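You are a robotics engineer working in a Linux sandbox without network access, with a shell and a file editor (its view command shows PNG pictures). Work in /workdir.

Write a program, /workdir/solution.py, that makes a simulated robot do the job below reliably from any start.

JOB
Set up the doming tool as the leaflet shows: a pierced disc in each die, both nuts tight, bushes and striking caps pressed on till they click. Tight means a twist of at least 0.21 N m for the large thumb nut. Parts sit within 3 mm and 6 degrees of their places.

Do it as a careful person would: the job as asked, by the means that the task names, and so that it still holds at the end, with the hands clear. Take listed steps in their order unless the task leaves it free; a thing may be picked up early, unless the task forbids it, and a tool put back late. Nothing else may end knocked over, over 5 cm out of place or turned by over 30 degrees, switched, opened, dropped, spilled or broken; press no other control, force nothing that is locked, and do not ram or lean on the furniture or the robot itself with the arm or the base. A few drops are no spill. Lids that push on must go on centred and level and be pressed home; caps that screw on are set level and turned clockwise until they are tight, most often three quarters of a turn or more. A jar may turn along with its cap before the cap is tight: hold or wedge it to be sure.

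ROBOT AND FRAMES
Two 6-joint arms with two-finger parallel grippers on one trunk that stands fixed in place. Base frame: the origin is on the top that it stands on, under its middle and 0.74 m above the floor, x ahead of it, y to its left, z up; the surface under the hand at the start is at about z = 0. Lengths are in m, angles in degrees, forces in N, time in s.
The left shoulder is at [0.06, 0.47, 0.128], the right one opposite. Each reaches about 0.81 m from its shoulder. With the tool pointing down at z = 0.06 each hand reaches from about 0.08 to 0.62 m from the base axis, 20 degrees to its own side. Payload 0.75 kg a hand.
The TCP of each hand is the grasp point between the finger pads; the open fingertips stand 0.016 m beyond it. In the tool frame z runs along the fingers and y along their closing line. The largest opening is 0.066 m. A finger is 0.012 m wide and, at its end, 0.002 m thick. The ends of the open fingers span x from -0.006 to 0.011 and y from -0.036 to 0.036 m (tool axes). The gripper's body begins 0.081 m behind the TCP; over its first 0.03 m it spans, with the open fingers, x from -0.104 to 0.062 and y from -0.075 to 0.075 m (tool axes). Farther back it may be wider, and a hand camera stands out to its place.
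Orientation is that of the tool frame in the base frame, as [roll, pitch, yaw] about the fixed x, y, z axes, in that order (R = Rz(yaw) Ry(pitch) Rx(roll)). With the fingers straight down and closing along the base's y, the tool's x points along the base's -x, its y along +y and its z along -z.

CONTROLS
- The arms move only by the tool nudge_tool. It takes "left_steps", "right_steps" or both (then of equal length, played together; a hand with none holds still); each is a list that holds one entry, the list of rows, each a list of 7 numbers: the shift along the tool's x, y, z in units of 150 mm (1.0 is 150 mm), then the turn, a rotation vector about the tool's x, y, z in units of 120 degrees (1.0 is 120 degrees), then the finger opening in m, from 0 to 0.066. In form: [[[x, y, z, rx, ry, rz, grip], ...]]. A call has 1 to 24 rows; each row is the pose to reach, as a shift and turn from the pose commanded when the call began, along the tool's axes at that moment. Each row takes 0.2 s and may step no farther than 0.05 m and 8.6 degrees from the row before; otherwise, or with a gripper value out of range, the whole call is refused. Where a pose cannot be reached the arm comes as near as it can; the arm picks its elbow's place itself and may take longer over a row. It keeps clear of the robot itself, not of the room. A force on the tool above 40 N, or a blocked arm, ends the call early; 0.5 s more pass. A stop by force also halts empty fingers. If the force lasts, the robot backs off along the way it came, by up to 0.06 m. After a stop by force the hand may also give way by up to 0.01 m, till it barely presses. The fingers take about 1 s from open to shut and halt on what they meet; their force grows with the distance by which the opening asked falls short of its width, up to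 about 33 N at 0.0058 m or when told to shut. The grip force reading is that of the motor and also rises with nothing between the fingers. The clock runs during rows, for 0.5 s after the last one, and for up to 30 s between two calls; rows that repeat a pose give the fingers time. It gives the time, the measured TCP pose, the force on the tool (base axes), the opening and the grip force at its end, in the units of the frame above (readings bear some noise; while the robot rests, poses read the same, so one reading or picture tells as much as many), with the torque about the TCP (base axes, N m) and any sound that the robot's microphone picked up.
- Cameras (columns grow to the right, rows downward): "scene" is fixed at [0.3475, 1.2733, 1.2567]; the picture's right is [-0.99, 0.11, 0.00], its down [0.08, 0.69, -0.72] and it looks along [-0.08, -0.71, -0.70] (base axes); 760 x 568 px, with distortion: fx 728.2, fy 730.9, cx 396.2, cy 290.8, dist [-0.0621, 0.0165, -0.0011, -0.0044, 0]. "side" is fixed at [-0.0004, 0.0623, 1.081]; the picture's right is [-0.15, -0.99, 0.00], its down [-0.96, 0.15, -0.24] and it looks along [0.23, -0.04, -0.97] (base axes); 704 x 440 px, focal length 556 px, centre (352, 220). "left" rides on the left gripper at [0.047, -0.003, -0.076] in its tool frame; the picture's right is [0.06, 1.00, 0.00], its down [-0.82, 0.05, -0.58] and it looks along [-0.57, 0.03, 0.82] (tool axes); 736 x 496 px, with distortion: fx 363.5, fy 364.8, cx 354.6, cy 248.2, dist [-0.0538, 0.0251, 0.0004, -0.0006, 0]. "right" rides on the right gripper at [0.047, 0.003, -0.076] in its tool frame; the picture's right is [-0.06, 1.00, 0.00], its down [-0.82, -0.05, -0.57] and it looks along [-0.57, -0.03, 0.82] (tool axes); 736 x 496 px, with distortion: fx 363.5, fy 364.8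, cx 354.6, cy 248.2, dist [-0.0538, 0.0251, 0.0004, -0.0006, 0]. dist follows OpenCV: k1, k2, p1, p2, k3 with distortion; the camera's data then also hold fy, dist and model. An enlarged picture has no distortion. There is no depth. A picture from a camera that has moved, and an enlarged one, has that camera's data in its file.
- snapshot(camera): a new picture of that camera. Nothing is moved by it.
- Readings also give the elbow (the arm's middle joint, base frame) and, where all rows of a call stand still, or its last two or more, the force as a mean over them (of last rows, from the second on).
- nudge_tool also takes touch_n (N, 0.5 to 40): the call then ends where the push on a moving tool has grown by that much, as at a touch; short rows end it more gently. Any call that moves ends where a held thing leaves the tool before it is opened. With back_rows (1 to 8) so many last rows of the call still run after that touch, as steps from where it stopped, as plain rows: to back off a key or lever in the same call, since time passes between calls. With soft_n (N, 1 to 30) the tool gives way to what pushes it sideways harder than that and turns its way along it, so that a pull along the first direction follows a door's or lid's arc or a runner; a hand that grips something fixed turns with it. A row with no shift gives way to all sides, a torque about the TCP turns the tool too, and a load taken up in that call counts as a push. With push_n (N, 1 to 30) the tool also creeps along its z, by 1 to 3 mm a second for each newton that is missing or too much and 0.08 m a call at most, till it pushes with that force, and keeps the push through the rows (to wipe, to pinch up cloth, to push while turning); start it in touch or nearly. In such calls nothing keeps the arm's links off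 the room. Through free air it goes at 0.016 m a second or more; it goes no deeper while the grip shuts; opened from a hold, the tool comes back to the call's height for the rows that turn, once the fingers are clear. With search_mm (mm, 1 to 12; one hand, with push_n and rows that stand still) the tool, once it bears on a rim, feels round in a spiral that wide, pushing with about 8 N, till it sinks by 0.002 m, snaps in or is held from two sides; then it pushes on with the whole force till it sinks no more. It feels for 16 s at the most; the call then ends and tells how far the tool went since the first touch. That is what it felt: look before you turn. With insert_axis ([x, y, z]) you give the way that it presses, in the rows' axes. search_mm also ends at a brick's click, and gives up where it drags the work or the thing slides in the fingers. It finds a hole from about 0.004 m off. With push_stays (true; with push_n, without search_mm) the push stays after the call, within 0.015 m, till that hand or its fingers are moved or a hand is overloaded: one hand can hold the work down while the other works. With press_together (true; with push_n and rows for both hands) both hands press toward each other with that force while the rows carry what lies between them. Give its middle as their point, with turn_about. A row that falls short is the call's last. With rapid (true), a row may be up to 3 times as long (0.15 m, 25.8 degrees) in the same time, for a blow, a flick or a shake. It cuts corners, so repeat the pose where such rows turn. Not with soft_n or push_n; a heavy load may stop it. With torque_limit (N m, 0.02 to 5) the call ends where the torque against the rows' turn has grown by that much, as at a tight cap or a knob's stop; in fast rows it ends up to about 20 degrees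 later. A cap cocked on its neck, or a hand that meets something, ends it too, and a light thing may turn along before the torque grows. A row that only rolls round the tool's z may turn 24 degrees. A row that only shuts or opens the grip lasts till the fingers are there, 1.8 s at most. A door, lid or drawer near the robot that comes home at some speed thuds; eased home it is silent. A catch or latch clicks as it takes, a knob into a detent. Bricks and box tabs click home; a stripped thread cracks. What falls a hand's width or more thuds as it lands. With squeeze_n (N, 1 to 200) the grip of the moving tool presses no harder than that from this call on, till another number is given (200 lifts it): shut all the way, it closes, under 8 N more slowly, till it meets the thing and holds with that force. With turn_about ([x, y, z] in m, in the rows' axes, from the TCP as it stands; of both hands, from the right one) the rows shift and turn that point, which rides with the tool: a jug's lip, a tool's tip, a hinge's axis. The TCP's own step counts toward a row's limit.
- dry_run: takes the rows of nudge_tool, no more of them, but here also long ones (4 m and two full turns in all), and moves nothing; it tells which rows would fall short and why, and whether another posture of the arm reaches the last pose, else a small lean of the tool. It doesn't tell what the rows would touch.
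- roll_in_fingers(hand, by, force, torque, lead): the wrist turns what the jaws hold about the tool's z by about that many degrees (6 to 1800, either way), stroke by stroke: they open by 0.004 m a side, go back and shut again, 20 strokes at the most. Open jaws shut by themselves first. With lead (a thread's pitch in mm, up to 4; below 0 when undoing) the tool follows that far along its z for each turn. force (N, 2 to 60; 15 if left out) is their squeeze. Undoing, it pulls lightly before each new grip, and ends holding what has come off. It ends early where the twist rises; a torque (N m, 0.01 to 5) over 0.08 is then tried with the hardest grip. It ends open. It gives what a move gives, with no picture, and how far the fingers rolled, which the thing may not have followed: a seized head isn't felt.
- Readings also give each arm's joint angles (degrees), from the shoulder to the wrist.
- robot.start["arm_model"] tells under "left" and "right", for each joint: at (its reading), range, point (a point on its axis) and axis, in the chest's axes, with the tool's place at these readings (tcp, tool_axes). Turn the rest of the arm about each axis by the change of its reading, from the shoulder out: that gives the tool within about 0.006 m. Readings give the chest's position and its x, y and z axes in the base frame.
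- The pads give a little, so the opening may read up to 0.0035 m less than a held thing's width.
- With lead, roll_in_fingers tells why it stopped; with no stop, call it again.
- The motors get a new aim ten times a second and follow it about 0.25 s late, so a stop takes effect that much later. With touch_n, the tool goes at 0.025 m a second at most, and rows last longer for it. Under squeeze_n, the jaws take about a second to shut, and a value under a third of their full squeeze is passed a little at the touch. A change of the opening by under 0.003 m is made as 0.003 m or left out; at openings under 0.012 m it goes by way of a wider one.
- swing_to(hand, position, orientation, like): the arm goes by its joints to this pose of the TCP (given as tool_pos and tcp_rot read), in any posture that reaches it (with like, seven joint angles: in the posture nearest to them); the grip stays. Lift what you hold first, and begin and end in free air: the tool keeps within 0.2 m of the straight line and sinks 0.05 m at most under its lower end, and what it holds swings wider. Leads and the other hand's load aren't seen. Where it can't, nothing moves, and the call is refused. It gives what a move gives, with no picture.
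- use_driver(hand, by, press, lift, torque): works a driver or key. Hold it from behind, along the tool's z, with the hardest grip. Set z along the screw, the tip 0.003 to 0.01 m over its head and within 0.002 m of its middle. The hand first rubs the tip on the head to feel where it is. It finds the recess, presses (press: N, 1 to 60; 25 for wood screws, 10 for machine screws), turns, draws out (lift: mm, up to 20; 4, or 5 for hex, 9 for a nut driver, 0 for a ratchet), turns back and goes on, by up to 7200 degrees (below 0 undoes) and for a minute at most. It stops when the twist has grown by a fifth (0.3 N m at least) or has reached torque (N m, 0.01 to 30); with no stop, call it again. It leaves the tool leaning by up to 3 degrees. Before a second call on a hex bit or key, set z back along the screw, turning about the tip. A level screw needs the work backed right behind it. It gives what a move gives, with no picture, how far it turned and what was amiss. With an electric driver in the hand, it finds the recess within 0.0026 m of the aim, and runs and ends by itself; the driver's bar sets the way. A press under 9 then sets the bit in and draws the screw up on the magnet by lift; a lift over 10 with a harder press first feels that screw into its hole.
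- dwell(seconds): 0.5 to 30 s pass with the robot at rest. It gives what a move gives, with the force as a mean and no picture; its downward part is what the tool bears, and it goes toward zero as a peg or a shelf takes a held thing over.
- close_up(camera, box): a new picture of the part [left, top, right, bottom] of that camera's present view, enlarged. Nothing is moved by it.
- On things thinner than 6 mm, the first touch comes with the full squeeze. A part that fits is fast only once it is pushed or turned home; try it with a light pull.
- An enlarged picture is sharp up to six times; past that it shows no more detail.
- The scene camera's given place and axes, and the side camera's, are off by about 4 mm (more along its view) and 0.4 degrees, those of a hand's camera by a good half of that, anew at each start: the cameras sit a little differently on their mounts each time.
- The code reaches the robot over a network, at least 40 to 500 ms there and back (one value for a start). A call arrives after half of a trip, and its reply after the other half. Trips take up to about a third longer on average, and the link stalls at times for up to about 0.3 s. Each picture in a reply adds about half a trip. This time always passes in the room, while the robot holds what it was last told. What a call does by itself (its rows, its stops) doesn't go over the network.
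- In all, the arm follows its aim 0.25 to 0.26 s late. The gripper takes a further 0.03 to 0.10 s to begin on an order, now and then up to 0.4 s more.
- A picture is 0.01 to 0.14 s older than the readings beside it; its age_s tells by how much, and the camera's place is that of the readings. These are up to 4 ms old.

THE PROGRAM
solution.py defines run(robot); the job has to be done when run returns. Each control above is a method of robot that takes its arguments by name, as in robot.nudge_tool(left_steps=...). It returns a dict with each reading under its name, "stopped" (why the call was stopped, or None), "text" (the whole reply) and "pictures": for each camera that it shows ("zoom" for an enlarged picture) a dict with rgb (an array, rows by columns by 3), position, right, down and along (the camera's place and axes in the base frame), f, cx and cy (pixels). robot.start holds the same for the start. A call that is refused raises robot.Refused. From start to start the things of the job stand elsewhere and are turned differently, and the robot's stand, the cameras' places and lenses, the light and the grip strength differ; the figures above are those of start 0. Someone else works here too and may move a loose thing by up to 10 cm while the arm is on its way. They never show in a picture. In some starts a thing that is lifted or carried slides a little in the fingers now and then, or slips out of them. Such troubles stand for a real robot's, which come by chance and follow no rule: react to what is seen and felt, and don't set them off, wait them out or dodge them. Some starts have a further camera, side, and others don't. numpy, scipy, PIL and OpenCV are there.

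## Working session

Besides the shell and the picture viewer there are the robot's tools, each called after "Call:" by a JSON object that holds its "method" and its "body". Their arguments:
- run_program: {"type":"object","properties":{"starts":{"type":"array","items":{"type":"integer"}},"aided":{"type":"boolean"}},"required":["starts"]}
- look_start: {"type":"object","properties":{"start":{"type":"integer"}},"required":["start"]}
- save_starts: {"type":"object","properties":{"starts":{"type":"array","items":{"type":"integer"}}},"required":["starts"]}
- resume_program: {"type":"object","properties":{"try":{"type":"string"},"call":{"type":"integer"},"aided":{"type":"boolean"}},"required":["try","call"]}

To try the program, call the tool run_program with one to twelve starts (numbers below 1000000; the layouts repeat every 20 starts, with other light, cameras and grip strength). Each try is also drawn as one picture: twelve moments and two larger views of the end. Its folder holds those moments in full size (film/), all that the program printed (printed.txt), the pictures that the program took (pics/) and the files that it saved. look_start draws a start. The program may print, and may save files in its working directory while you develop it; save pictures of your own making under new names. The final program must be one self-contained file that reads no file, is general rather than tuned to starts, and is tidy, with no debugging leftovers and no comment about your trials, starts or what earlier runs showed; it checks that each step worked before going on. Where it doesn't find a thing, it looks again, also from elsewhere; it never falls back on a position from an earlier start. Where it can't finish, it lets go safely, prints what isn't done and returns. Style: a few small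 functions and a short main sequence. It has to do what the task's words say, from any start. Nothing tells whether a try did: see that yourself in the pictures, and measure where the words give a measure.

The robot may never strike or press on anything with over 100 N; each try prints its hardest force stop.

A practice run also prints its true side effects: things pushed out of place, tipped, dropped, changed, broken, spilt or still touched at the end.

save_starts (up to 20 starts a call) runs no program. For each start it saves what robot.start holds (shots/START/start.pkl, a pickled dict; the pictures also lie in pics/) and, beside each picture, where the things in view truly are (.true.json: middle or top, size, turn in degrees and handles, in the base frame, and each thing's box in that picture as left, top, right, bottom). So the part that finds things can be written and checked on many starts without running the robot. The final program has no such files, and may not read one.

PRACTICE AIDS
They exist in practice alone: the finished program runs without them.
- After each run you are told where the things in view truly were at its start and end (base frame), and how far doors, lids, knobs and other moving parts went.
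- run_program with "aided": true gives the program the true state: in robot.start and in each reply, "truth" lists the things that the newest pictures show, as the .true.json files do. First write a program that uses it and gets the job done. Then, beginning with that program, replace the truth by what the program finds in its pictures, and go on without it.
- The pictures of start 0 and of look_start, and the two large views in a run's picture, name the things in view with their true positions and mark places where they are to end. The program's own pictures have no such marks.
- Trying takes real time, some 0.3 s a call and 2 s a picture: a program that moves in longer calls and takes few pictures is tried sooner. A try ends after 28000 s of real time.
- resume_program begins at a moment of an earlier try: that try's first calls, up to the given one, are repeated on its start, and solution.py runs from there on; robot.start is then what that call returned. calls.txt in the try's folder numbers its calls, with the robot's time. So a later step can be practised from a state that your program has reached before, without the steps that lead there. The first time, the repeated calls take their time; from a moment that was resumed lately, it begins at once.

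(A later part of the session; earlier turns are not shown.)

```bash
cd /workdir && cat src/75_plan.py src/80_handle.py
```

```text
# ---------------------------------------------------------------- choosing grasps

# Width, height of the grip above the part's foot, and how far the fingertips reach past it, in mm.
GRIPS = {"die": (55.8, 19, 9), "disc": (40.9, 0.5, 2.5), "sleeve": (23.4, 27, 8), "plate": (57.7, 5, 7),
         "washer": (23.4, 2, 7), "nut": (29.4, 9, 7), "bush": (52.8, 16.5, 4), "punch": (36.1, 48, 8),
         "cap": (38, 8.5, 5)}
WEIGHT = {"die": 4, "punch": 4, "plate": 1.5}
FINGER_LEVELS = [(16, -1.1, 8.8), (10, -3, 11), (2, -6, 13.5), (-8, -10, 16), (-20, -15, 18), (-32, -20, 20),
                 (-45, -25, 23), (-58, -31, 32)]
DETOUR = 2.5
STANDOFF = pose(position=-0.045 * Z)
Leg = namedtuple("Leg", "cost arm part frame tool goal", defaults=(np.inf, None, None, None, None, None))


def hand_points(opening):
    """Points on the hand in the tool's frame, and the room that each of them needs."""
    finger = np.array([(x, y, z) for z, low, high in FINGER_LEVELS for x in np.linspace(low, high, 3)
                       for y in (0, min(26, 2.4 + 0.42 * (16 - z)))])
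    boxes = [((-25, 0, 25), np.linspace(-77, 77, 7), (-81, -110)), ((43, 62), (-10, 10), (-81, -102)),
             ((-110, -85, -60), (-30, 0, 30), (-100, -145)), ((-30, 30), (-30, 30), (-140, -170, -200))]
    body = [np.stack(np.meshgrid(*box), -1).reshape(-1, 3) for box in boxes]
    points = np.vstack([*both_fingers(finger, opening), *body]) * MM
    return points, np.interp(points[:, 2], [-0.08, 0.016], [0.008, 0])


def open_for(kind):
    return min(WIDE_OPEN, (GRIPS[kind][0] + 14) * MM)


def lies_flat(bench, part):
    """Whether a thin part lies on something so broad that the fingertips can't reach under its rim."""
    below = part.middle + round_edge(0, part.shape.radius + MM, -part.shape.height / 2 - 2 * MM, (0, 0))[0]
    covered = np.minimum(distance(below, bench.obstacles(part.middle, part)), below[:, 2]) < MM
    return part.kind in FLAT + ("plate",) and covered.mean() > 0.7


def grasps(bench, part, frame):
    """Poses of the tool in the part's frame, for each pitch that may serve as the part lies."""
    _, height, depth = GRIPS[part.kind]
    lean = np.arccos(np.clip(frame[2, 2], -1, 1)) / DEG
    pitches = [pitch for pitch in range(-140, 141, 10) if abs(abs(pitch) - lean) <= (40 if lean < 20 else 56)]
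    pad = np.array([4, 0, 16 - (height - 1.5 if lies_flat(bench, part) else depth)]) * MM
    return [pose(hand_axes(0, pitch * DEG), height * MM * Z) @ pose(position=-pad) for pitch in pitches]


def best_stance(bench, arm, part, frame, grasp, rise):
    """The cost and the tool's pose of the best way to hold the part at this pose, with `rise` of room above it."""
    spins = np.arange(0, 360, 180 if part.kind == "plate" else 15) * DEG
    options = []
    for tool in (frame @ pose(spin) @ grasp for spin in turn(spins[:, None] * Z)):
        if tool[2, 2] < -np.cos(58 * DEG) and abs(tool[2, 1]) < 0.45 and arm.margin(tool) > 0:
            stops = tool, tool @ STANDOFF, shifted(tool, rise * Z)
            margin = min(map(arm.margin, stops))
            cost = ((tilt(tool) / (30 * DEG)) ** 2 + 8 * tool[2, 1] ** 2 + 1.5 * max(0, 1 - margin / (18 * DEG)) ** 2
                    + 0.3 * (arm.inverse(tool)[5] / np.pi) ** 2
                    + 1.5 * sum(norm((tool - tried) * [1, 1, 1, 25]) < 0.7 for tried in bench.tried))
            options += [(cost, stops)] * int(margin > 0)
    points, room = hand_points(open_for(part.kind))
    bodies, chosen = bench.obstacles(frame[:3, 3], part), (np.inf, None)
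    for cost, stops in sorted(options, key=lambda option: option[0]):
        if cost < chosen[0]:
            cloud = np.array([apply(stop, points) for stop in stops])
            gap = np.minimum(distance(cloud, bodies), cloud[..., 2] + MM) - room
            cost += 2 * np.clip(1 - gap[:, room > MM].min() / (8 * MM), 0, 1) ** 2 + 4 * max(0, -gap.min() / MM)
            if cost < chosen[0] and gap.min() > -3 * MM:
                chosen = cost, stops[0]
    return chosen


def ways_to_pick(bench, part):
    """The grasps that can take the part as it lies, best first. Heavy parts are hard to lift at full stretch."""
    ways, frames = [], [part.frame]
    if part.kind in REVERSIBLE:
        frames = [frame for frame in part.either_way_up if frame[2, 2] > -0.6]
    for arm, frame in product(bench.arms, frames):
        for grasp in grasps(bench, part, frame):
            cost, tool = best_stance(bench, arm, part, frame, grasp, 0.03)
            if tool is not None:
                strain = WEIGHT.get(part.kind, 0) * max(0, norm(tool[:2, 3] - arm.shoulder[:2]) - 0.6) / 0.04
                ways.append(Leg(cost + strain, arm, part, frame, tool))
    return sorted(ways, key=lambda way: way.cost)


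def best_leg(bench, ways, goal, rise):
    """Of these ways to pick a part, the best one for setting it down at the goal."""
    chosen = Leg()
    for way in ways:
        if way.cost < chosen.cost:
            cost = way.cost + best_stance(bench, way.arm, way.part, goal, inv(way.frame) @ way.tool, rise)[0]
            chosen = way._replace(cost=cost, goal=goal) if cost < chosen.cost else chosen
    return chosen


def resting_places(bench, part, lying):
    """Poses in which the part can be left on clear table, those first that both arms reach best."""
    spots = table_grid((0.12, bench.far_edge - 0.04), (-0.4, 0.4), 0.006, 0.02).reshape(-1, 3)
    room = distance(spots, [body for thing in bench.things(part) for body in thing.solid] + bench.surroundings)
    room -= part.shape.extent
    cost = np.max([norm(spots - arm.shoulder, axis=1) for arm in bench.arms], 0) - 2 * np.minimum(room, 0.035)
    chosen, frames = [], []
    for spot in spots[room > 0.005][np.argsort(cost[room > 0.005])] * [1, 1, 0]:
        if len(chosen) < 5 and all(norm(spot - other) > 0.04 for other in chosen):
            chosen.append(spot)
            frames += [pose(position=spot)] * (part.kind != "punch")
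            frames += [with_axis(part.shape, unit((arm.shoulder - spot) * [1, 1, 0]), spot + part.shape.radius * Z)
                       for arm in bench.arms if lying]
    return frames


def plan(bench, part, seat, rise):
    """The next leg of the part's way to its seat: straight there, or to a place where it can be gripped anew."""
    ways, frame = ways_to_pick(bench, part), part.frame
    chosen = best_leg(bench, ways, seat, rise)
    for goal in resting_places(bench, part, frame[2, 2] < 0.7 and part.kind not in FLAT):
        if ways and chosen.cost > DETOUR + ways[0].cost:
            leg = best_leg(bench, ways, goal, 0.03)
            if leg.cost + DETOUR < chosen.cost:
                part.frame = goal
                onward = min(best_leg(bench, ways_to_pick(bench, part), seat, rise).cost, 30 - 10 * goal[2, 2])
                part.frame = frame
                chosen = min(chosen, leg._replace(cost=leg.cost + DETOUR + onward), key=lambda each: each.cost)
    return chosen
# ---------------------------------------------------------------- handling

PAD = np.array([4, 0, 10]) * MM
# For each try at a seat: how far aside to aim, in mm along and across the fingers' line, and the force to give up at.
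TRIES = [(0, 0, 6.5), (0, 0, 6.5), (1.3, 0, 8), (-1.3, 0, 8), (0, 1.3, 8), (0, -1.3, 8), (2.5, 0, 10), (-2.5, 0, 10),
         (0, 0, 14)]


def follow(bench, picture, part):
    """Correct the pose of a part that ought to be at or near its known place."""
    seen = close_pose([picture], part.kind, [part.frame], box_of_shifts(7, 1), bench.things(part), spread(2, 1, 1.5, 2))
    note("check", bench.arm, part, seen.frame, seen.score)
    if seen.score < 0.75:
        raise Setback("it isn't where it should be")
    part.frame = levelled(seen)


def pick(bench, leg):
    """Grip the part as planned, after a close look, and lift it."""
    arm, part, grasp = leg.arm, leg.part, inv(leg.frame) @ leg.tool
    bench.use(arm)
    bench.tried.append(leg.tool)
    arm.grip, part.frame = open_for(part.kind), leg.frame
    bench.travel(leg.tool @ STANDOFF)
    bench.loose.remove(part)
    follow(bench, arm.look(), part)
    tool = part.frame @ grasp
    arm.move(tool @ pose(position=-0.02 * Z), shifted(tool, 0.007 * Z), step=0.012)
    arm.settle(tool[:3, 3], tolerance=1.2 * MM)
    if norm(np.maximum((arm.tool - tool)[:3, 3], [-1, -1, 0])) > 5 * MM:
        raise Setback("something is in the fingers' way")
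    grasp, width = inv(part.frame) @ arm.tool, GRIPS[part.kind][0] * MM
    if lies_flat(bench, part):
        arm.bear_down(3)
        arm.set_grip(width - 2.5 * MM)
    arm.set_grip(0, 4 if part.kind == "disc" else 200)
    note("grip", arm, part)
    if not -5 * MM < arm.opening - width < 2 * MM:
        raise Setback("the fingers missed it")
    arm.load = WEIGHT.get(part.kind, 0)
    arm.move(shifted(arm.tool, 0.03 * Z), step=0.01)
    bench.held, bench.tried = part, []
    bench.grasp = shifted(grasp, grasp[:3, 1] * (grasp[:3, 1] @ -grasp[:3, 3]))


def see_in_hand(bench, picture):
    """Correct the known grasp from the picture, allowing for a part that has slid or swung in the fingers."""
    part, tool, picture = bench.held, bench.arm.tool, picture.unmasked()
    if not bench.hand_is_full():
        raise Setback("it has slipped out")
    rivals = []
    for swings, slides, doubt in (([0], [0], (1, 0.3, 0.4, 0.3, 0.8, 0.3)),
                                  (range(-24, 25, 4), range(-4, 11), (1.5, 0.5, 1.5, 1, 3, 1))):
        frames = [tool @ pose(turn(swing * DEG * Y), PAD) @ shifted(inv(bench.grasp), -PAD) for swing in swings]
        shifts = np.array([(x, 0, z) for x in range(-6, 7) for z in slides]) * MM @ tool[:3, :3].T
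        doubt = np.kron(np.eye(2), tool[:3, :3]) * doubt * np.repeat([MM, DEG], 3)
        rivals.append(close_pose([picture], part.kind, frames, shifts, (), doubt, 3))
    swing = norm(np.cross(*(rival.frame[:3, 2] for rival in rivals)))
    seen = rivals[int(rivals[1].score > 1.15 * rivals[0].score + 0.05 + 0.5 * swing)]
    note("hand", bench.arm, part, seen.frame, rivals)
    part.frame, bench.grasp = seen.frame, inv(seen.frame) @ tool


def raised(bench, goal):
    """The goal of the held part, raised as far as the fingertips need to clear what is under them."""
    tips = apply(goal @ bench.grasp, np.vstack(both_fingers(FINGER_EDGE[1:3], bench.arm.opening)) * MM)
    points = tips + np.arange(-0.5, 10, 0.5)[:, None, None] * MM * Z
    gaps = np.minimum(distance(points, [body for thing in bench.assembly for body in thing.solid]), points[..., 2])
    return shifted(goal, (gaps.min(1) < 0).sum() * 0.5 * MM * Z * (goal[2, 2] > 0.9))


def stance(bench, goal, rise):
    """The best pose of the tool for holding its part at the goal."""
    _, tool = best_stance(bench, bench.arm, bench.held, goal, bench.grasp, rise)
    if tool is None:
        raise Setback("it can't be set down as it is held")
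    return tool


def aligned(bench, goal, tool):
    """The tool's pose that holds its part at the goal, turned as nearly like this pose as may be."""
    across = goal[:3, :3].T @ tool[:3, 1]
    spin = np.arctan2(across[1], across[0]) - np.arctan2(bench.grasp[1, 1], bench.grasp[0, 1])
    if bench.held.kind == "plate":
        spin = np.pi * round(spin / np.pi)
    return goal @ pose(turn(spin * Z)) @ bench.grasp


def line_up(bench, find_goal, entry):
    """Hold the part just over its goal, and correct by sight till two looks agree. Returns the goal."""
    arm, tool = bench.arm, stance(bench, raised(bench, find_goal(None)), entry + 0.01)
    bench.travel(shifted(tool, (entry + 0.016) * Z))
    for looks in range(5):
        picture, before = arm.look(), tool
        see_in_hand(bench, picture)
        goal = raised(bench, find_goal(picture))
        tool = aligned(bench, goal, tool)
        change = norm((tool - before)[:3, 3]) + 0.04 * norm((tool - before)[:3, 2])
        if looks and change < 2 * MM:
            break
        if change > 8 * MM:
            tool = stance(bench, goal, entry + 0.01)
            bench.travel(shifted(tool, (entry + 0.016) * Z))
        else:
            arm.move(shifted(tool, (entry + 0.008) * Z), step=0.006)
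    return goal


def lower(bench, place, entry, force=6.5):
    """Let the held part down, gently where it enters. Returns how far above its place it comes to a stop."""
    arm, foot = bench.arm, inv(bench.grasp)[:3, 3]
    arm.settle(place + (entry + 0.003) * Z, foot)
    height, stalls = (apply(arm.tool, foot) - place)[2], 0
    while height > (2 if stalls else 0.5) * MM and not (stalls > 2 or stalls and arm.force[2] + arm.load > force):
        note("lower", arm, None, place, foot)
        step = (4 + 3 * stalls) * MM if height > entry - 4 * MM or stalls else 14 * MM
        arm.creep(place + max(height - step, -(1 + 3 * stalls) * MM) * Z, foot, free=False)
        before, height = height, (apply(arm.tool, foot) - place)[2]
        stalls = stalls + 1 if before - height < MM else 0
    note("lowered", arm, None, place, foot)
    return height


def release(bench):
    """Take the load off the hand, open it and draw it back."""
    arm, tool = bench.arm, bench.arm.tool
    bench.held, arm.load = None, 0
    arm.move(tool, free=False)
    arm.set_grip(arm.opening + 0.012)
    arm.move(within_reach(arm, tool @ STANDOFF), step=0.015)


def set_down(bench, goal):
    """Leave the held part on the table at this pose, and see where it comes to rest."""
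    part = bench.held
    lower(bench, line_up(bench, lambda picture: goal, 0)[:3, 3], 0)
    release(bench)
    part.frame = goal
    follow(bench, bench.arm.look(), part)
    bench.loose.append(part)


def insert(bench, step, x):
    """Bring the held part down into its seat, with a new look and a slightly other aim if it stays on the rim."""
    def find_goal(picture):
        if picture and not bench.see_assembly([picture]):
            bench.look_again(bench.assembly[0].frame[1, 3])
        return bench.place(x, step.release)

    entry = (step.entry - step.release) * MM
    for along, across, force in TRIES:
        place, line = line_up(bench, find_goal, entry)[:3, 3], bench.arm.tool[:3, 1]
        if lower(bench, place + (along * np.cross(line, Z) + across * line) * MM, entry, force) < step.leeway * MM:
            if not entry:
                bench.arm.settle(place, inv(bench.grasp)[:3, 3], 1.2 * MM)
            return
    raise Setback("it doesn't go in")


def is_there(bench, pictures, part):
    """Whether the pictures bear out a part at its seat, and don't show the edges that it would hide."""
    frame, bare, count = bench.assembly[0].frame, 0, 40
    for picture in pictures:
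        points, tangents = picture.outline(Group(bench.assembly), frame, bench.loose)
        covered, seen = hidden(picture.camera[:3, 3], apply(frame, points), [part]), inv(picture.camera) @ frame
        if covered.any() and part.kind != "disc":
            bare += picture.edge_score(apply(seen, points[covered]), tangents[covered] @ seen[:3, :3].T, [ORIGIN])[0]
            count += covered.sum()
    note("bare", bench.arm, None, None, bare / count)
    return part.score > 0.7 and bare < 0.45 * count


def check_seat(bench, pictures, step, x):
    """Add a part to the assembly if these close pictures show it in its seat."""
    bench.see_assembly(pictures, behind=[Thing(step.kind, bench.place(x, step.seat))])
    frames = [bench.place(x, step.seat - share * step.travel) for share in np.linspace(0, 1, 1 + int(step.travel))]
    seen = close_pose(pictures, step.kind, frames, box_of_shifts(3, 1), bench.things(), spread(1, 1, 1.5, 1))
    frame = min(frames, key=lambda frame: norm((seen.frame - frame)[:3, 3]))
    off, play = (seen.frame - frame)[:3, 3], (5 if step.kind == "nut" else 1.8) * MM
    note("seat", bench.arm, Thing(step.kind, frames[0]), seen.frame, seen.score)
    if is_there(bench, pictures, seen) and norm(off[:2]) < play and abs(off[2]) < 2.5 * MM and tilt(seen.frame) < 5 * DEG:
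        bench.assembly.append(Thing(step.kind, frame))
        return bench.assembly[-1]


def find_askew(bench, pictures, step, x):
    """A part that these close pictures show caught at or over its seat, if any."""
    seat, middle = bench.place(x, step.seat), pose(position=SHAPES[step.kind].middle)
    frames = [nudged(seat @ middle, np.r_[ORIGIN, lean * DEG / MM]) @ inv(middle) for lean in box_of_shifts(24, 12)]
    shifts = box_of_shifts(9, 3, np.arange(0, step.entry - step.seat + 3, 3))
    rivals = (close_pose(pictures, step.kind, frames, shifts, bench.things(), spread(3, 3, 5, 2), 5),
              close_pose(pictures, step.kind, [seat], box_of_shifts(4, 1), bench.things(), spread(1, 1, 1.5, 1)))
    seen = max(rivals, key=lambda rival: rival.score)
    note("seat", bench.arm, Thing(step.kind, seat), seen.frame, seen.score)
    return seen if is_there(bench, pictures, seen) else None
```

```bash
cd /workdir && cat src/85_fasten.py src/90_main.py; cat dev/common.py; cat dev/full.py
```

```text
# ---------------------------------------------------------------- fastening

STROKE = 140 * DEG
NUT_GRIP = np.array([0.3, 0, 20]) * MM
PRESS_TIPS = np.array([6, 0, 16.6]) * MM
PRESS_SPANS = {"bush": 0.044, "cap": 0.012}
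DIE_TOP = 47.5


def hover_upright(bench, point, wrist, opening):
    """Bring the hand that best reaches this point over it, fingers straight down, with this wrist angle."""
    def over(arm):
        return pose(hand_axes(arm.inverse(pose(hand_axes(0), point))[0] - wrist), point)

    bench.use(max(bench.arms, key=lambda arm: min(arm.margin(over(arm)), 15 * DEG) + 3 * DEG * (arm is bench.arm)))
    bench.arm.grip = opening
    bench.travel(over(bench.arm))
    return bench.arm


def see_nut(bench, nut):
    """Find the nut anew. Sideways, the whole assembly tells its place best, unless the two plainly disagree."""
    pictures = [bench.arm.look()]
    bench.see_assembly(pictures, behind=[nut])
    shifts = box_of_shifts(6, 1, np.arange(-3, 2))
    seen = close_pose(pictures, "nut", [nut.frame], shifts, bench.things(nut), spread(1, 2, 0.5))
    note("check", bench.arm, nut, seen.frame, seen.score)
    if seen.score < 0.65:
        raise Setback("it isn't on its post")
    off = (seen.frame - nut.frame)[:3, 3]
    nut.frame = shifted(nut.frame, off * (Z if norm(off[:2]) < 2.5 * MM else 1))


def screw_down(arm, nut, lean_on):
    """One clockwise stroke, if the fingers shut centred on the nut. Returns the twist that it then resists."""
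    arm.settle(nut.frame[:3, 3], NUT_GRIP)
    arm.set_grip(0)
    if abs(apply(inv(arm.tool), nut.frame[:3, 3]) - NUT_GRIP)[0] > 1.8 * MM:
        return 0
    arm.bear_down(lean_on)
    arm.roll(STROKE - arm.aim[5], 12 * DEG, torque_limit=0.2)
    twists = [0]
    if arm.stopped:
        for _ in range(3):
            arm.roll(3 * DEG)
            twists.append(-arm.tool[:3, 2] @ arm.torque)
    else:
        arm.bear_down(-lean_on)
    note("stroke", arm, nut, None, twists)
    return np.mean(twists[-2:])


def tighten(bench, nut, home):
    """Turn the nut down its post, stroke by stroke, till it sits on the washer and resists a full twist."""
    arm, twist = hover_upright(bench, nut.frame[:3, 3] + 0.04 * Z, -STROKE, open_for("nut")), 0
    for _ in range(18):
        see_nut(bench, nut)
        gap = nut.frame[2, 3] - home[2, 3]
        if twist > 0.38 and gap < 2 * MM:
            return
        twist = screw_down(arm, nut, 3 * (gap > 5 * MM))
        arm.set_grip(open_for("nut"))
        arm.move(aligned_upright(arm.tool, nut.frame[:3, 3] + 0.032 * Z), step=0.012)
        arm.roll(-STROKE - arm.aim[5])
    raise Setback("it doesn't get tight")


def aligned_upright(tool, point):
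    return pose(hand_axes(np.arctan2(tool[1, 0], tool[0, 0]) + np.pi), point)


def touch(arm, place):
    """Set the fingertips down lightly on this place."""
    arm.move(shifted(arm.tool, place + 0.01 * Z - apply(arm.tool, PRESS_TIPS)), step=0.012)
    arm.settle(place + 0.004 * Z, PRESS_TIPS)
    arm.creep(place - 0.002 * Z, PRESS_TIPS, free=False)


def centre_disc(bench, x):
    """Slide a disc that lies on the die's rim into the recess, by closing the fingertips on it from two sides."""
    for wrist in 0, 90 * DEG:
        arm = hover_upright(bench, bench.place(x, DIE_TOP + 40)[:3, 3], wrist, 0.05)
        bench.see_assembly([arm.look()])
        touch(arm, bench.place(x, DIE_TOP)[:3, 3])
        arm.set_grip(0.041)
        arm.set_grip(0.05)
        arm.move(shifted(arm.tool, 0.04 * Z), step=0.015)


def press(bench, part, home):
    """Press the part home with the fingertips till it clicks, or till it is home under the hardest press."""
    top = (part.shape.height - 0.0005) * Z
    arm = hover_upright(bench, part.frame[:3, 3] + top + 0.04 * Z, 0, PRESS_SPANS[part.kind])
    follow(bench, arm.look(), part)
    touch(arm, part.frame[:3, 3] + top)
    for _ in range(9):
        note("press", arm, None, part.frame[:3, 3] + top, PRESS_TIPS)
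        if clicked(bench) or norm(arm.force) > 32:
            break
        arm.bear_down(4)
    gap = apply(arm.tool, PRESS_TIPS)[2] - home[2, 3] - top[2]
    pressed_hard = arm.force[2] > 28 and gap < 1.2 * MM
    arm.move(shifted(arm.tool, 0.04 * Z), step=0.015)
    if not clicked(bench) and not pressed_hard:
        raise Setback("it hasn't clicked")


def clicked(bench):
    return any(word in arm.heard for arm in bench.arms for word in ("snap", "click"))
# ---------------------------------------------------------------- the job

# In the leaflet's order. In mm on the bolster: the seats' x; the height of the part's foot where it enters and where it
# is let go; how much higher it may be let go; the height at which it then sits; how much farther fastening takes it.
Step = namedtuple("Step", "kind xs entry release leeway seat travel fasten", defaults=(0, None))
STEPS = [Step("die", (36, -36), 23.5, 17.5, 3.5, 17.5),
         Step("disc", (36, -36), 51.2, 51.2, 3.5, 45.8),
         Step("sleeve", (98, -98), 91, 17.5, 12, 17.5),
         Step("plate", (0,), 91, 59.7, 4.5, 59.7),
         Step("washer", (98, -98), 91, 76, 6, 69.7),
         Step("nut", (98, -98), 91, 80.7, 5, 80.7, 7, tighten),
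         Step("bush", (36, -36), 69.7, 61.3, 4, 61.3, 1, press),
         Step("punch", (36, -36), 82, 46.4, 8, 46.4),
         Step("cap", (36, -36), 116.1, 111, 3.5, 109.5, 1.5, press)]


def find_one(bench, kind):
    """The loose parts of this kind, after searching the table strip by strip if none is known."""
    left, right = (board.frame[1, 3] for board in bench.fixed[:2])
    for share in 0.5, 0, 1, 0.25, 0.75, -0.25, 1.25, None:
        parts = [part for part in bench.loose if part.kind == kind]
        if parts or share is None:
            return parts
        bench.search(bench.look_again(left + share * (right - left)))


def carry(bench, step, x):
    """Take a part one leg toward its seat. Returns the part once it sits there."""
    seat, rise = bench.place(x, step.release), (step.entry - step.release + 12) * MM
    parts = find_one(bench, step.kind)
    in_the_way = [part for part in parts if norm(part.middle[:2] - seat[:2, 3]) < 2 * part.shape.radius]
    legs = [plan(bench, part, seat, rise) for part in in_the_way or parts]
    leg = min(legs, key=lambda each: each.cost, default=Leg())
    note("leg", leg.arm, leg, seat)
    if not leg.arm:
        bench.loose = [part for part in bench.loose if part.kind != step.kind]
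        raise Setback("no part was found that the fingers can take")
    pick(bench, leg)
    if leg.goal is not seat:
        return set_down(bench, leg.goal)
    for arm in bench.arms:
        arm.heard = ""
    insert(bench, step, x)
    release(bench)
    part = check_seat(bench, [bench.arm.look()], step, x) or inspect_seat(bench, step, x)
    if not part:
        raise Setback("it doesn't sit in its seat")
    return part


def inspect_seat(bench, step, x):
    """Look at a seat closely from two sides. Returns the part if it sits there; notes one that is caught askew."""
    over = bench.place(x, step.entry + 30)[:3, 3] + SHAPES[step.kind].height * Z
    for nudges_left in 3, 2, 1, 0:
        pictures = [hover_upright(bench, over, wrist * DEG, WIDE_OPEN).look() for wrist in (-60, 60)]
        part = check_seat(bench, pictures, step, x)
        askew = not part and find_askew(bench, pictures, step, x)
        if not (nudges_left and askew and askew.kind == "disc" and askew.lowest < (DIE_TOP + 3) * MM):
            break
        centre_disc(bench, x)
    bench.loose += [askew] if askew else []
    return part


def free_hand(bench):
    """Leave on the table what the hand still holds, upright if it can be; or else just open the hand."""
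    arm, part, options = bench.arm, bench.held, []
    if bench.hand_is_full():
        for place in resting_places(bench, part, part.kind not in FLAT):
            as_held = pose(hand_axes(arm.inverse(place)[0]), place[:3, 3]) @ inv(bench.grasp)
            for goal in place, shifted(as_held, (0.002 - Thing(part.kind, as_held).lowest) * Z):
                cost = best_stance(bench, arm, part, raised(bench, goal), bench.grasp, 0.03)[0] - 5 * goal[2, 2]
                options.append((cost + 8 * (np.sin(2 * tilt(goal)) > 0.02), goal))
        set_down(bench, min(options, key=lambda pair: pair[0])[1])
    else:
        release(bench)


def recover(bench, step, x):
    """Take stock about the place where the hand met trouble. Returns the part if it sits in its seat after all."""
    y = bench.arm.tool[1, 3]
    free_hand(bench)
    pictures = bench.look_again(y)
    bench.forget_moved(pictures)
    part = bench.missing(step.kind) and inspect_seat(bench, step, x)
    bench.search(pictures)
    return part


def install(bench, step, x):
    """Seat and fasten one part, taking stock and trying anew after each setback."""
    part, trouble = None, None
    for _ in range(12):
        try:
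            part = recover(bench, step, x) if trouble else None
            trouble, part = None, part or carry(bench, step, x)
            if part and step.fasten:
                step.fasten(bench, part, bench.place(x, step.seat - step.travel))
                part.frame = bench.place(x, step.seat - step.travel)
            if part:
                return
        except Setback as setback:
            print(f"{step.kind}: {setback}")
            bench.assembly = [thing for thing in bench.assembly if thing is not part]
            trouble = setback
    raise Setback(f"gave up on a {step.kind}")


def withdraw(bench):
    """Let go of what the hand holds and take it clear of the work."""
    for action in free_hand, release:
        with suppress(Setback):
            if bench.held:
                action(bench)
    with suppress(Setback):
        bench.park()


def run(robot):
    bench = Bench(robot)
    to_do = [(step, x) for step in STEPS for x in step.xs]
    try:
        bench.survey()
        while to_do:
            install(bench, *to_do[0])
            to_do.pop(0)
    except (Setback, robot.Refused) as reason:
        print(f"Stopped: {reason}. Not done:", ", ".join(step.kind for step, _ in to_do))
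    withdraw(bench)
import pickle, time, os, json, sys, traceback
np.set_printoptions(precision=1, suppress=True, linewidth=200)
_log=open('log.txt','w',buffering=1); _print=print
_moves=open('moves.txt','w',buffering=1)
def print(*a,_raw=0,**k): _print(*a,**k) if _raw else _print(*a,file=_log,**k)
class Spy:
    def __init__(s, robot, n=0): s.r=robot; s.n=n; s.start=robot.start; s.Refused=robot.Refused; s.last=None; s.t=0
    def __getattr__(s, k):
        f=getattr(s.r,k)
        def g(**kw):
            if s.n>DEV.get('limit',1700) and not DEV.get('over'): DEV['over']=1; raise s.Refused('dev call limit')
            s.n+=1; r=f(**kw); s.last=r; s.t=r.get('t',s.t)
            if r.get('stopped') and 'torque grew' not in r['stopped']:
                d=DEV['bench'].arm.side; print('   STOP',s.n,k,r['stopped'][:70],r[d+'_tool_pos'],r[d+'_ft_force'],r[d+'_joint angles'])
                s.n+=1; cv2.imwrite('o%04d_stop.jpg'%s.n,s.r.snapshot(camera='scene')['pictures']['scene']['rgb'][...,::-1])
            if k=='nudge_tool' and DEV['bench']:
                d=DEV['bench'].arm.side; print(s.n,len(kw[d+'_steps'][0]),r[d+'_tool_pos'],r[d+'_tcp_rot'],r[d+'_ft_force'],r[d+'_joint angles'],r[d+'_opening'],file=_moves,_raw=1)
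            if r.get('heard'): print('   HEARD',s.n,r['heard'])
            if k=='snapshot': DEV['rgb']=r['pictures'][kw['camera']]['rgb']; DEV['truth']=r.get('truth')
            return r
        return g
DEV=dict(pic=None,k=0,bench=None,spy=None,truth=None,all=[])
_look=Arm.look
def look(self):
    p=DEV['pic']=_look(self); DEV['drawn']=None; p.rgb=DEV['rgb']; p.n=DEV['spy'].n; dump(DEV['bench'],'s%04d.pkl'%p.n); DEV['all']=DEV['all'][-13:]+[p]; return p
Arm.look=look
def overlay(things, tag, p=None):
    if p is not None and p is not DEV['pic']: DEV['pic']=p; DEV['drawn']=None
    p=DEV['pic']
    if DEV['drawn'] is None:
        DEV['drawn']=(255*(p.rgb/255.)**.7).astype(np.uint8); DEV['drawn']=cv2.resize(DEV['drawn'],None,fx=2,fy=2,interpolation=cv2.INTER_CUBIC); DEV['name']='o%04d_%s.jpg'%(p.n,tag)
    o=DEV['drawn']
    for t,others,col in things:
        P,_=p.outline(t.shape,t.frame,others)
        if len(P):
            for u,v in (p.pixels(apply(inv(p.camera)@t.frame,P))+.5)*2-.5: cv2.circle(o,(int(u*16),int(v*16)),16,col,-1,cv2.LINE_AA,4)
    cv2.imwrite(DEV['name'],o[...,::-1],[1,80])
def f1(v): return '['+' '.join('%.1f'%x for x in v)+']'
def diff(a,b): return '%s%s'%(f1((b[:3,3]-a[:3,3])/MM),f1(turn_vector(b[:3,:3]@a[:3,:3].T)/DEG))
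def note(what, arm, part, frame=None, score=None):
    b=DEV['bench']; head=' %4d %4.0fs %s %s %s'%(DEV['spy'].n,DEV['spy'].t,arm.side[0] if arm else '-',getattr(part,'kind',''),what)
    if what in('seat','check'):
        print(head,diff(part.frame,frame),'%.2f'%score); overlay([(Thing(part.kind,frame),b.things(part),(0,255,0))],what+part.kind)
    elif what=='hand':
        g=inv(arm.tool)@frame; g0=inv(b.grasp); print(head,diff(g0,g),'%.2f %.2f'%tuple(r.score for r in score),'SLID' if frame is score[1].frame else ''); overlay([(Thing(part.kind,frame),[],(0,255,0))],what+part.kind)
    elif what=='assembly':
        print(head,diff(part.frame,frame),'%.2f'%score); T=[Thing(t.kind,frame@inv(part.frame)@t.frame) for t in b.assembly]
        overlay([(t,[u for u in T if u is not t]+b.loose+[b.held]*bool(b.held),(255,0,255)) for t in T],what)
    elif what=='bare': print(head,'%.2f'%score)
    elif what=='grip': print(head,'open %.1f'%(arm.opening/MM),f1((arm.tool[:3,3]-part.frame[:3,3])/MM))
    elif what in('lower','press','lowered'):
        DEV['low']=DEV.get('low','')+' %s%.0f'%(f1((apply(arm.tool,score)-frame)/MM),arm.force[2])
        if what!='lower': print(head,DEV.pop('low'),'%.1f'%(arm.opening/MM))
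    elif what=='stroke': print(head,f1((arm.tool[:3,3]-part.frame[:3,3])/MM),round(arm.joints[5]/DEG),f1(np.array(score[1:])*100))
    elif what=='leg':
        if arm: print(head,part.part.kind,f1(part.part.middle/MM),'lean %.0f'%(np.arccos(np.clip(part.frame[2,2],-1,1))/DEG),'tool %.0f pitch %.0f cost %.1f'%(tilt(part.tool)/DEG,tilt(inv(part.frame)@part.tool)/DEG,part.cost),'' if part.goal is frame else 'STAGE '+f1(part.goal[:3,3]/MM)+f1(part.goal[:3,2]))
    elif what=='found':
        print(head,' '.join('%s%s%s%.2f'%(t.kind[:3],(t.middle/MM).round().astype(int).tolist(),'T%.0f:'%(np.arccos(np.clip(t.frame[2,2],-1,1))/DEG) if t.frame[2,2]<.997 else '',getattr(t,'score',0)) for t in b.loose).replace(', ',','),'MISSING %s'%list(filter(b.missing,PARTS)) if list(filter(b.missing,PARTS)) else '')
        for p in DEV['all'][-(14 if DEV['spy'].n<45 else 6):]: overlay([(t,[],(0,255,0)) for t in b.loose],'found',p)
def save(b,tag):
    dump(b,'ck%04d.pkl'%DEV['spy'].n); print('== checkpoint',DEV['spy'].n,tag,time.strftime('%X'))
def dump(b,name):
    st=dict(held=b.held and (b.held.kind,b.held.frame),grasp=b.grasp,truth=DEV['truth'],arms=[{k:v for k,v in a.__dict__.items() if k!='robot'} for a in b.arms],active=b.arms.index(b.arm),done=DEV['done'],**{k:[(t.kind,t.frame) for t in getattr(b,k)] for k in('fixed','loose','assembly')})
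    pickle.dump(st,open(name,'wb'))
def begin(robot):
    cfg=json.load(open('/workdir/dev/resume.json')) if robot.start.get('t',0)>0 else None
    spy=DEV['spy']=Spy(robot,cfg['call'] if cfg else 0); DEV['done']=0
    if not cfg:
        b=DEV['bench']=Bench(spy); b.survey(); save(b,'survey'); return b
    f='/workdir/runs/%s/ck%04d.pkl'%(cfg['try'],cfg['call']); st=pickle.load(open(f if os.path.exists(f) else f.replace('/ck','/s'),'rb')); b=DEV['bench']=Bench.__new__(Bench); b.arms=[]; b.held=b.grasp=None; b.tried=[]; DEV['done']=st['done']
    for d in st['arms']: a=Arm.__new__(Arm); a.__dict__=d; a.robot=spy; b.arms.append(a)
    b.arm=b.arms[st['active']]
    for k in('fixed','loose','assembly'): setattr(b,k,[Thing(*t) for t in st[k]])
    return b
def run(robot):
    b=begin(robot); todo=[(step,x) for step in STEPS for x in step.xs]
    lim=json.load(open('/workdir/dev/resume.json')).get('upto',99)
    try:
        while DEV['done']<min(len(todo),lim):
            install(b,*todo[DEV['done']]); DEV['done']+=1; save(b,todo[DEV['done']-1][0].kind)
        print('DONE')
    except (Setback,robot.Refused) as e: print('GAVE UP',e)
    withdraw(b)
```

```bash
cd /workdir && ls runs/048_start97 | head -30; head -20 runs/048_start97/calls.txt; cat m2.py; cat tq.py; cat dev/e52.py
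```

```text
calls.txt
ck0034.pkl
ck0055.pkl
film
film.png
log.txt
moves.txt
o0004_found.jpg
o0007_found.jpg
o0009_found.jpg
o0011_found.jpg
o0013_found.jpg
o0015_found.jpg
o0017_found.jpg
o0021_found.jpg
o0024_found.jpg
o0026_found.jpg
o0028_found.jpg
o0030_found.jpg
o0032_found.jpg
o0034_found.jpg
o0038_checkdie.jpg
o0045_handdie.jpg
o0047_handdie.jpg
o0055_assembly.jpg
o0059_checkdie.jpg
o0079_found.jpg
o0081_found.jpg
o0083_found.jpg
o0085_assembly.jpg
1 3.6 s nudge_tool
2 4.6 s nudge_tool
3 6.5 s nudge_tool
4 6.5 s snapshot
5 8.9 s nudge_tool
6 9.9 s nudge_tool
7 10.0 s snapshot
8 14.3 s nudge_tool
9 14.4 s snapshot
10 17.4 s nudge_tool
11 17.6 s snapshot
12 21.6 s nudge_tool
13 21.7 s snapshot
14 25.6 s nudge_tool
15 25.7 s snapshot
16 28.6 s nudge_tool
17 28.7 s snapshot
18 34.4 s nudge_tool
19 35.4 s nudge_tool
20 38.3 s nudge_tool
import sys,glob,cv2,numpy as np
# m2.py run:call ... : montage of overlays across runs
F=[]
for a in sys.argv[1:]:
    if ':' in a:
        run,ns=a.split(':'); run=glob.glob(f'/workdir/runs/{run}')[0]
        for n in ns.split(','): F+=glob.glob(f'{run}/o{int(n):04d}_*.jpg')[:1]
w=int(([a[2:] for a in sys.argv if a.startswith('-w')] or [500])[0]); cols=int(([a[2:] for a in sys.argv if a.startswith('-c')] or [3])[0]); z='-f' not in sys.argv
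O=[]
for f in F:
    o=cv2.imread(f)
    if z: o=o[:640,256:1216]
    o=cv2.resize(o,(w,w*2//3),interpolation=cv2.INTER_AREA); cv2.putText(o,f.split('/')[-2][-7:]+' '+f.split('/')[-1][1:-4],(5,16),0,0.5,(0,255,255),1,cv2.LINE_AA); O.append(o)
while len(O)%cols: O.append(np.zeros_like(O[0]))
cv2.imwrite('/workdir/v/a.png',np.vstack([np.hstack(O[i:i+cols]) for i in range(0,len(O),cols)])); print(len(F))
import pickle,glob,sys,numpy as np
run,pat=sys.argv[1:3]; lo,hi=(int(a) for a in sys.argv[3:5]) if len(sys.argv)>3 else (0,9999)
for f in sorted(glob.glob(f'/workdir/runs/{run}/s[0-9]*.pkl')):
    n=int(f[-8:-4])
    if lo<=n<=hi:
        st=pickle.load(open(f,'rb')); T=st['truth']
        if '-raw' in sys.argv: print(T); break
        T=T if isinstance(T,list) else T.get('things',T)
        print(n,[(t.get('name'),{k:v for k,v in t.items() if k not in('name','box','size')}) for t in T if pat in t.get('name','')])
_pick=pick
def pick(bench,leg):
    kind=leg.part.kind
    if DEV.get('dropped')==DEV['done'] or kind not in('die','nut','bush','cap','plate','washer','punch') or (kind!='plate' and DEV['done']%2!=DEV['seed']%2): return _pick(bench,leg)
    DEV['dropped']=DEV['done']; rng=np.random.default_rng([DEV['seed'],DEV['done']])
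    if kind in('plate','washer','punch'):
        _pick(bench,leg); arm=bench.arm
        arm.move(within_reach(arm,shifted(arm.tool,0.05*Z)@pose(turn(-20*DEG*Y))))
    else:
        ways=[w for w in ways_to_pick(bench,leg.part) if tilt(w.tool)>35*DEG and w.cost<6]
        if not ways: return _pick(bench,leg)
        leg=ways[0]; _pick(bench,leg); arm=bench.arm
        spot=resting_places(bench,leg.part,False)[rng.integers(3)][:3,3]; opts=[]
        for h in range(0,360,20):
            for p in (-75,-65,65,75):
                t=pose(hand_axes(h*DEG,p*DEG),spot+0.10*Z); f=t@inv(bench.grasp)
                pts=apply(t,hand_points(.066)[0])
                if arm.margin(t)>8*DEG and f[2,2]<-0.15 and distance(pts,bench.obstacles(spot)).min()>0.015 and pts[:,2].min()>.015: opts.append((f[2,2]+.3*rng.random(),t))
        if opts: bench.travel(min(opts,key=lambda o:o[0])[1])
    arm.set_grip(WIDE_OPEN); arm.stopped='left the tool'; print('DROP',DEV['spy'].n,kind)
    raise Setback('dev drop')
_run=run
def run(robot):
    DEV['limit']=2000; DEV['seed']=int(abs(robot.start['left_tool_pos'][0]*1e4)+abs(robot.start['right_tool_pos'][1]*1e4))
    _run(robot)
```

```bash
cd /workdir && python3 m2.py 048_start97:79,81,83,85,97,99,101,103,105 -c3 -w560 -f; ls runs/048_start97 | grep found | sed -n 15,40p | tr '\n' ' '
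```

```text
9
o0079_found.jpg o0081_found.jpg o0083_found.jpg o0085_found.jpg o0091_found.jpg o0094_found.jpg o0097_found.jpg o0099_found.jpg o0101_found.jpg o0103_found.jpg o0105_found.jpg o0107_found.jpg o0113_found.jpg o0115_found.jpg o0117_found.jpg o0119_found.jpg o0121_found.jpg o0123_found.jpg o0129_found.jpg o0131_found.jpg o0133_found.jpg o0135_found.jpg o0137_found.jpg o0139_found.jpg o0144_found.jpg o0146_found.jpg 
```

View /workdir/runs/048_start97/film.png

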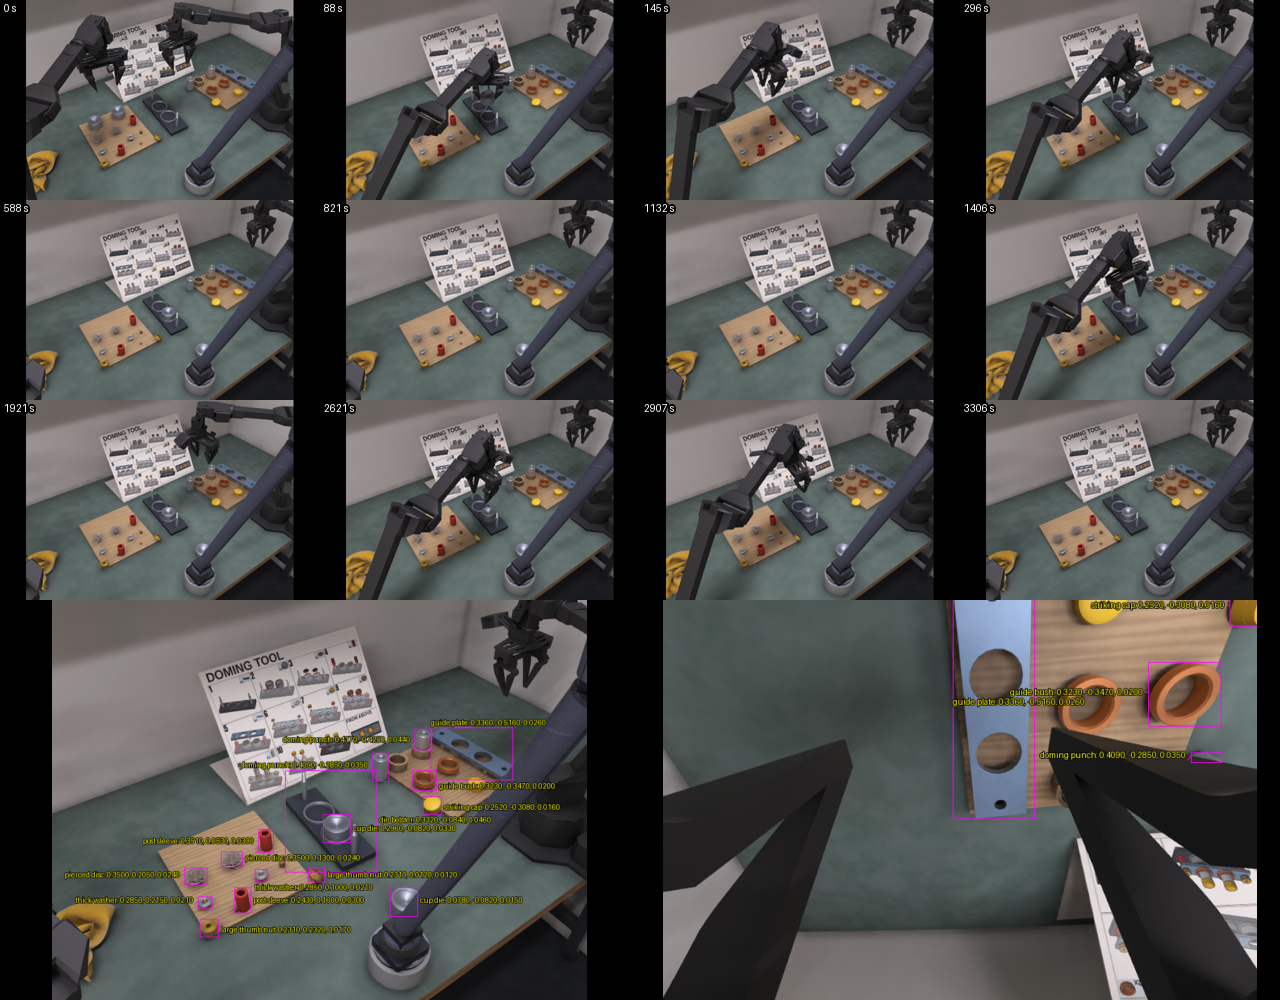

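```bash
cd /workdir && cat rp.py; cat sub.py; ls runs | tail -30 | tr '\n' ' '; ls runs/044_start42/pics | head -12; df -h /workdir | tail -1; cat lg.sh
```

```text
from core import *
import pickle,glob,json,re,os
from devlib import crop,tiles,dots,draw,KIND
def bench_of(st):
    b=Bench.__new__(Bench); b.arms=[]; b.held=b.grasp=None; b.tried=[]
    for d in st['arms']: a=Arm.__new__(Arm); a.__dict__=dict(d); b.arms.append(a)
    b.arm=b.arms[st['active']]
    for k in('fixed','loose','assembly'): setattr(b,k,[Thing(*t) for t in st[k]])
    if st.get('held'): b.held,b.grasp=Thing(*st['held']),st['grasp']
    return b
def snaps(run):
    calls=[int(l.split()[0]) for l in open(f'/workdir/runs/{run}/calls.txt') if 'snapshot' in l]
    F=[f for f in sorted(glob.glob(f'/workdir/runs/{run}/pics/*.png'),key=lambda f:int(os.path.basename(f).split('_')[0])) if not os.path.basename(f).startswith('000_')]
    return dict(zip(calls[len(calls)-len(F):],F))
def picture(run,n,b,opening=None):
    f=snaps(run)[n]; d=json.load(open(f[:-3]+'json')); d['rgb']=cv2.imread(f)[...,::-1].copy()
    a=b.arms['right' in os.path.basename(f)]
    if opening: a.opening=opening
    p=Picture(a,d); p.rgb=d['rgb']; a.joints=p.joints; b.arm=a; return p
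def ck(run,n):
    f=[f for f in sorted(glob.glob(f'/workdir/runs/{run}/ck*.pkl')) if int(f[-8:-4])<=n][-1]
    return bench_of(pickle.load(open(f,'rb')))
def rectify(p,frame,half=0.026,size=380,z=0.0009):
    g=np.stack(np.meshgrid(np.linspace(-half,half,size),np.linspace(half,-half,size),[z]),-1)[:,:,0]
    uv=p.pixels(apply(inv(p.camera)@frame,g)).astype(np.float32)
    return cv2.remap(p.rgb,uv,None,cv2.INTER_CUBIC)
def sub(f,a,b):
    s=open('/workdir/src/'+f.removesuffix('.py')+'.py').read(); assert s.count(a)==1,(f,a,s.count(a)); open('/workdir/src/'+f.removesuffix('.py')+'.py','w').write(s.replace(a,b))
def cut(f,a,b,new):
    s=open('/workdir/src/'+f.removesuffix('.py')+'.py').read(); i=s.index(a); j=s.index(b,i) if b else len(s); open('/workdir/src/'+f.removesuffix('.py')+'.py','w').write(s[:i]+new+s[j:])
043_start55 043_start58 043_start59 044_start42 044_start43 044_start44 044_start45 044_start46 044_start47 044_start48 044_start49 044_start50 044_start51 044_start52 044_start53 045_start62 045_start65 045_start68 045_start70 046_start60 046_start61 046_start64 046_start67 046_start74 046_start76 047_start76 048_start84 048_start87 048_start92 048_start97 000_left.json
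000_left.png
000_right.json
000_right.png
000_scene.json
000_scene.png
000_side.json
000_side.png
005_right.json
005_right.png
008_right.json
008_right.png
/dev/vda        252G  8.8G   73G  11% /
#!/bin/bash
# lg.sh RUN : short logs
for d in /workdir/runs/$1_*; do echo "--- $(basename $d) $(tail -n 2 $d/printed.txt 2>/dev/null | cut -c1-200 | tr '\n' ' ')"; grep -v -E " (bare|check|hand|assembly|grip|stroke|lowered|press|leg|seat) |checkpoint|HEARD" $d/log.txt | sed -E 's/found .*MISSING/found MISSING/; s/found [a-z]{3}\[.*/found/' | cut -c1-${2:-170}; echo "snaps $(grep -c snap $d/log.txt) lowerings $(grep -c lowered $d/log.txt) stagings $(grep -c STAGE $d/log.txt) slid $(grep -c SLID $d/log.txt)"; done
```

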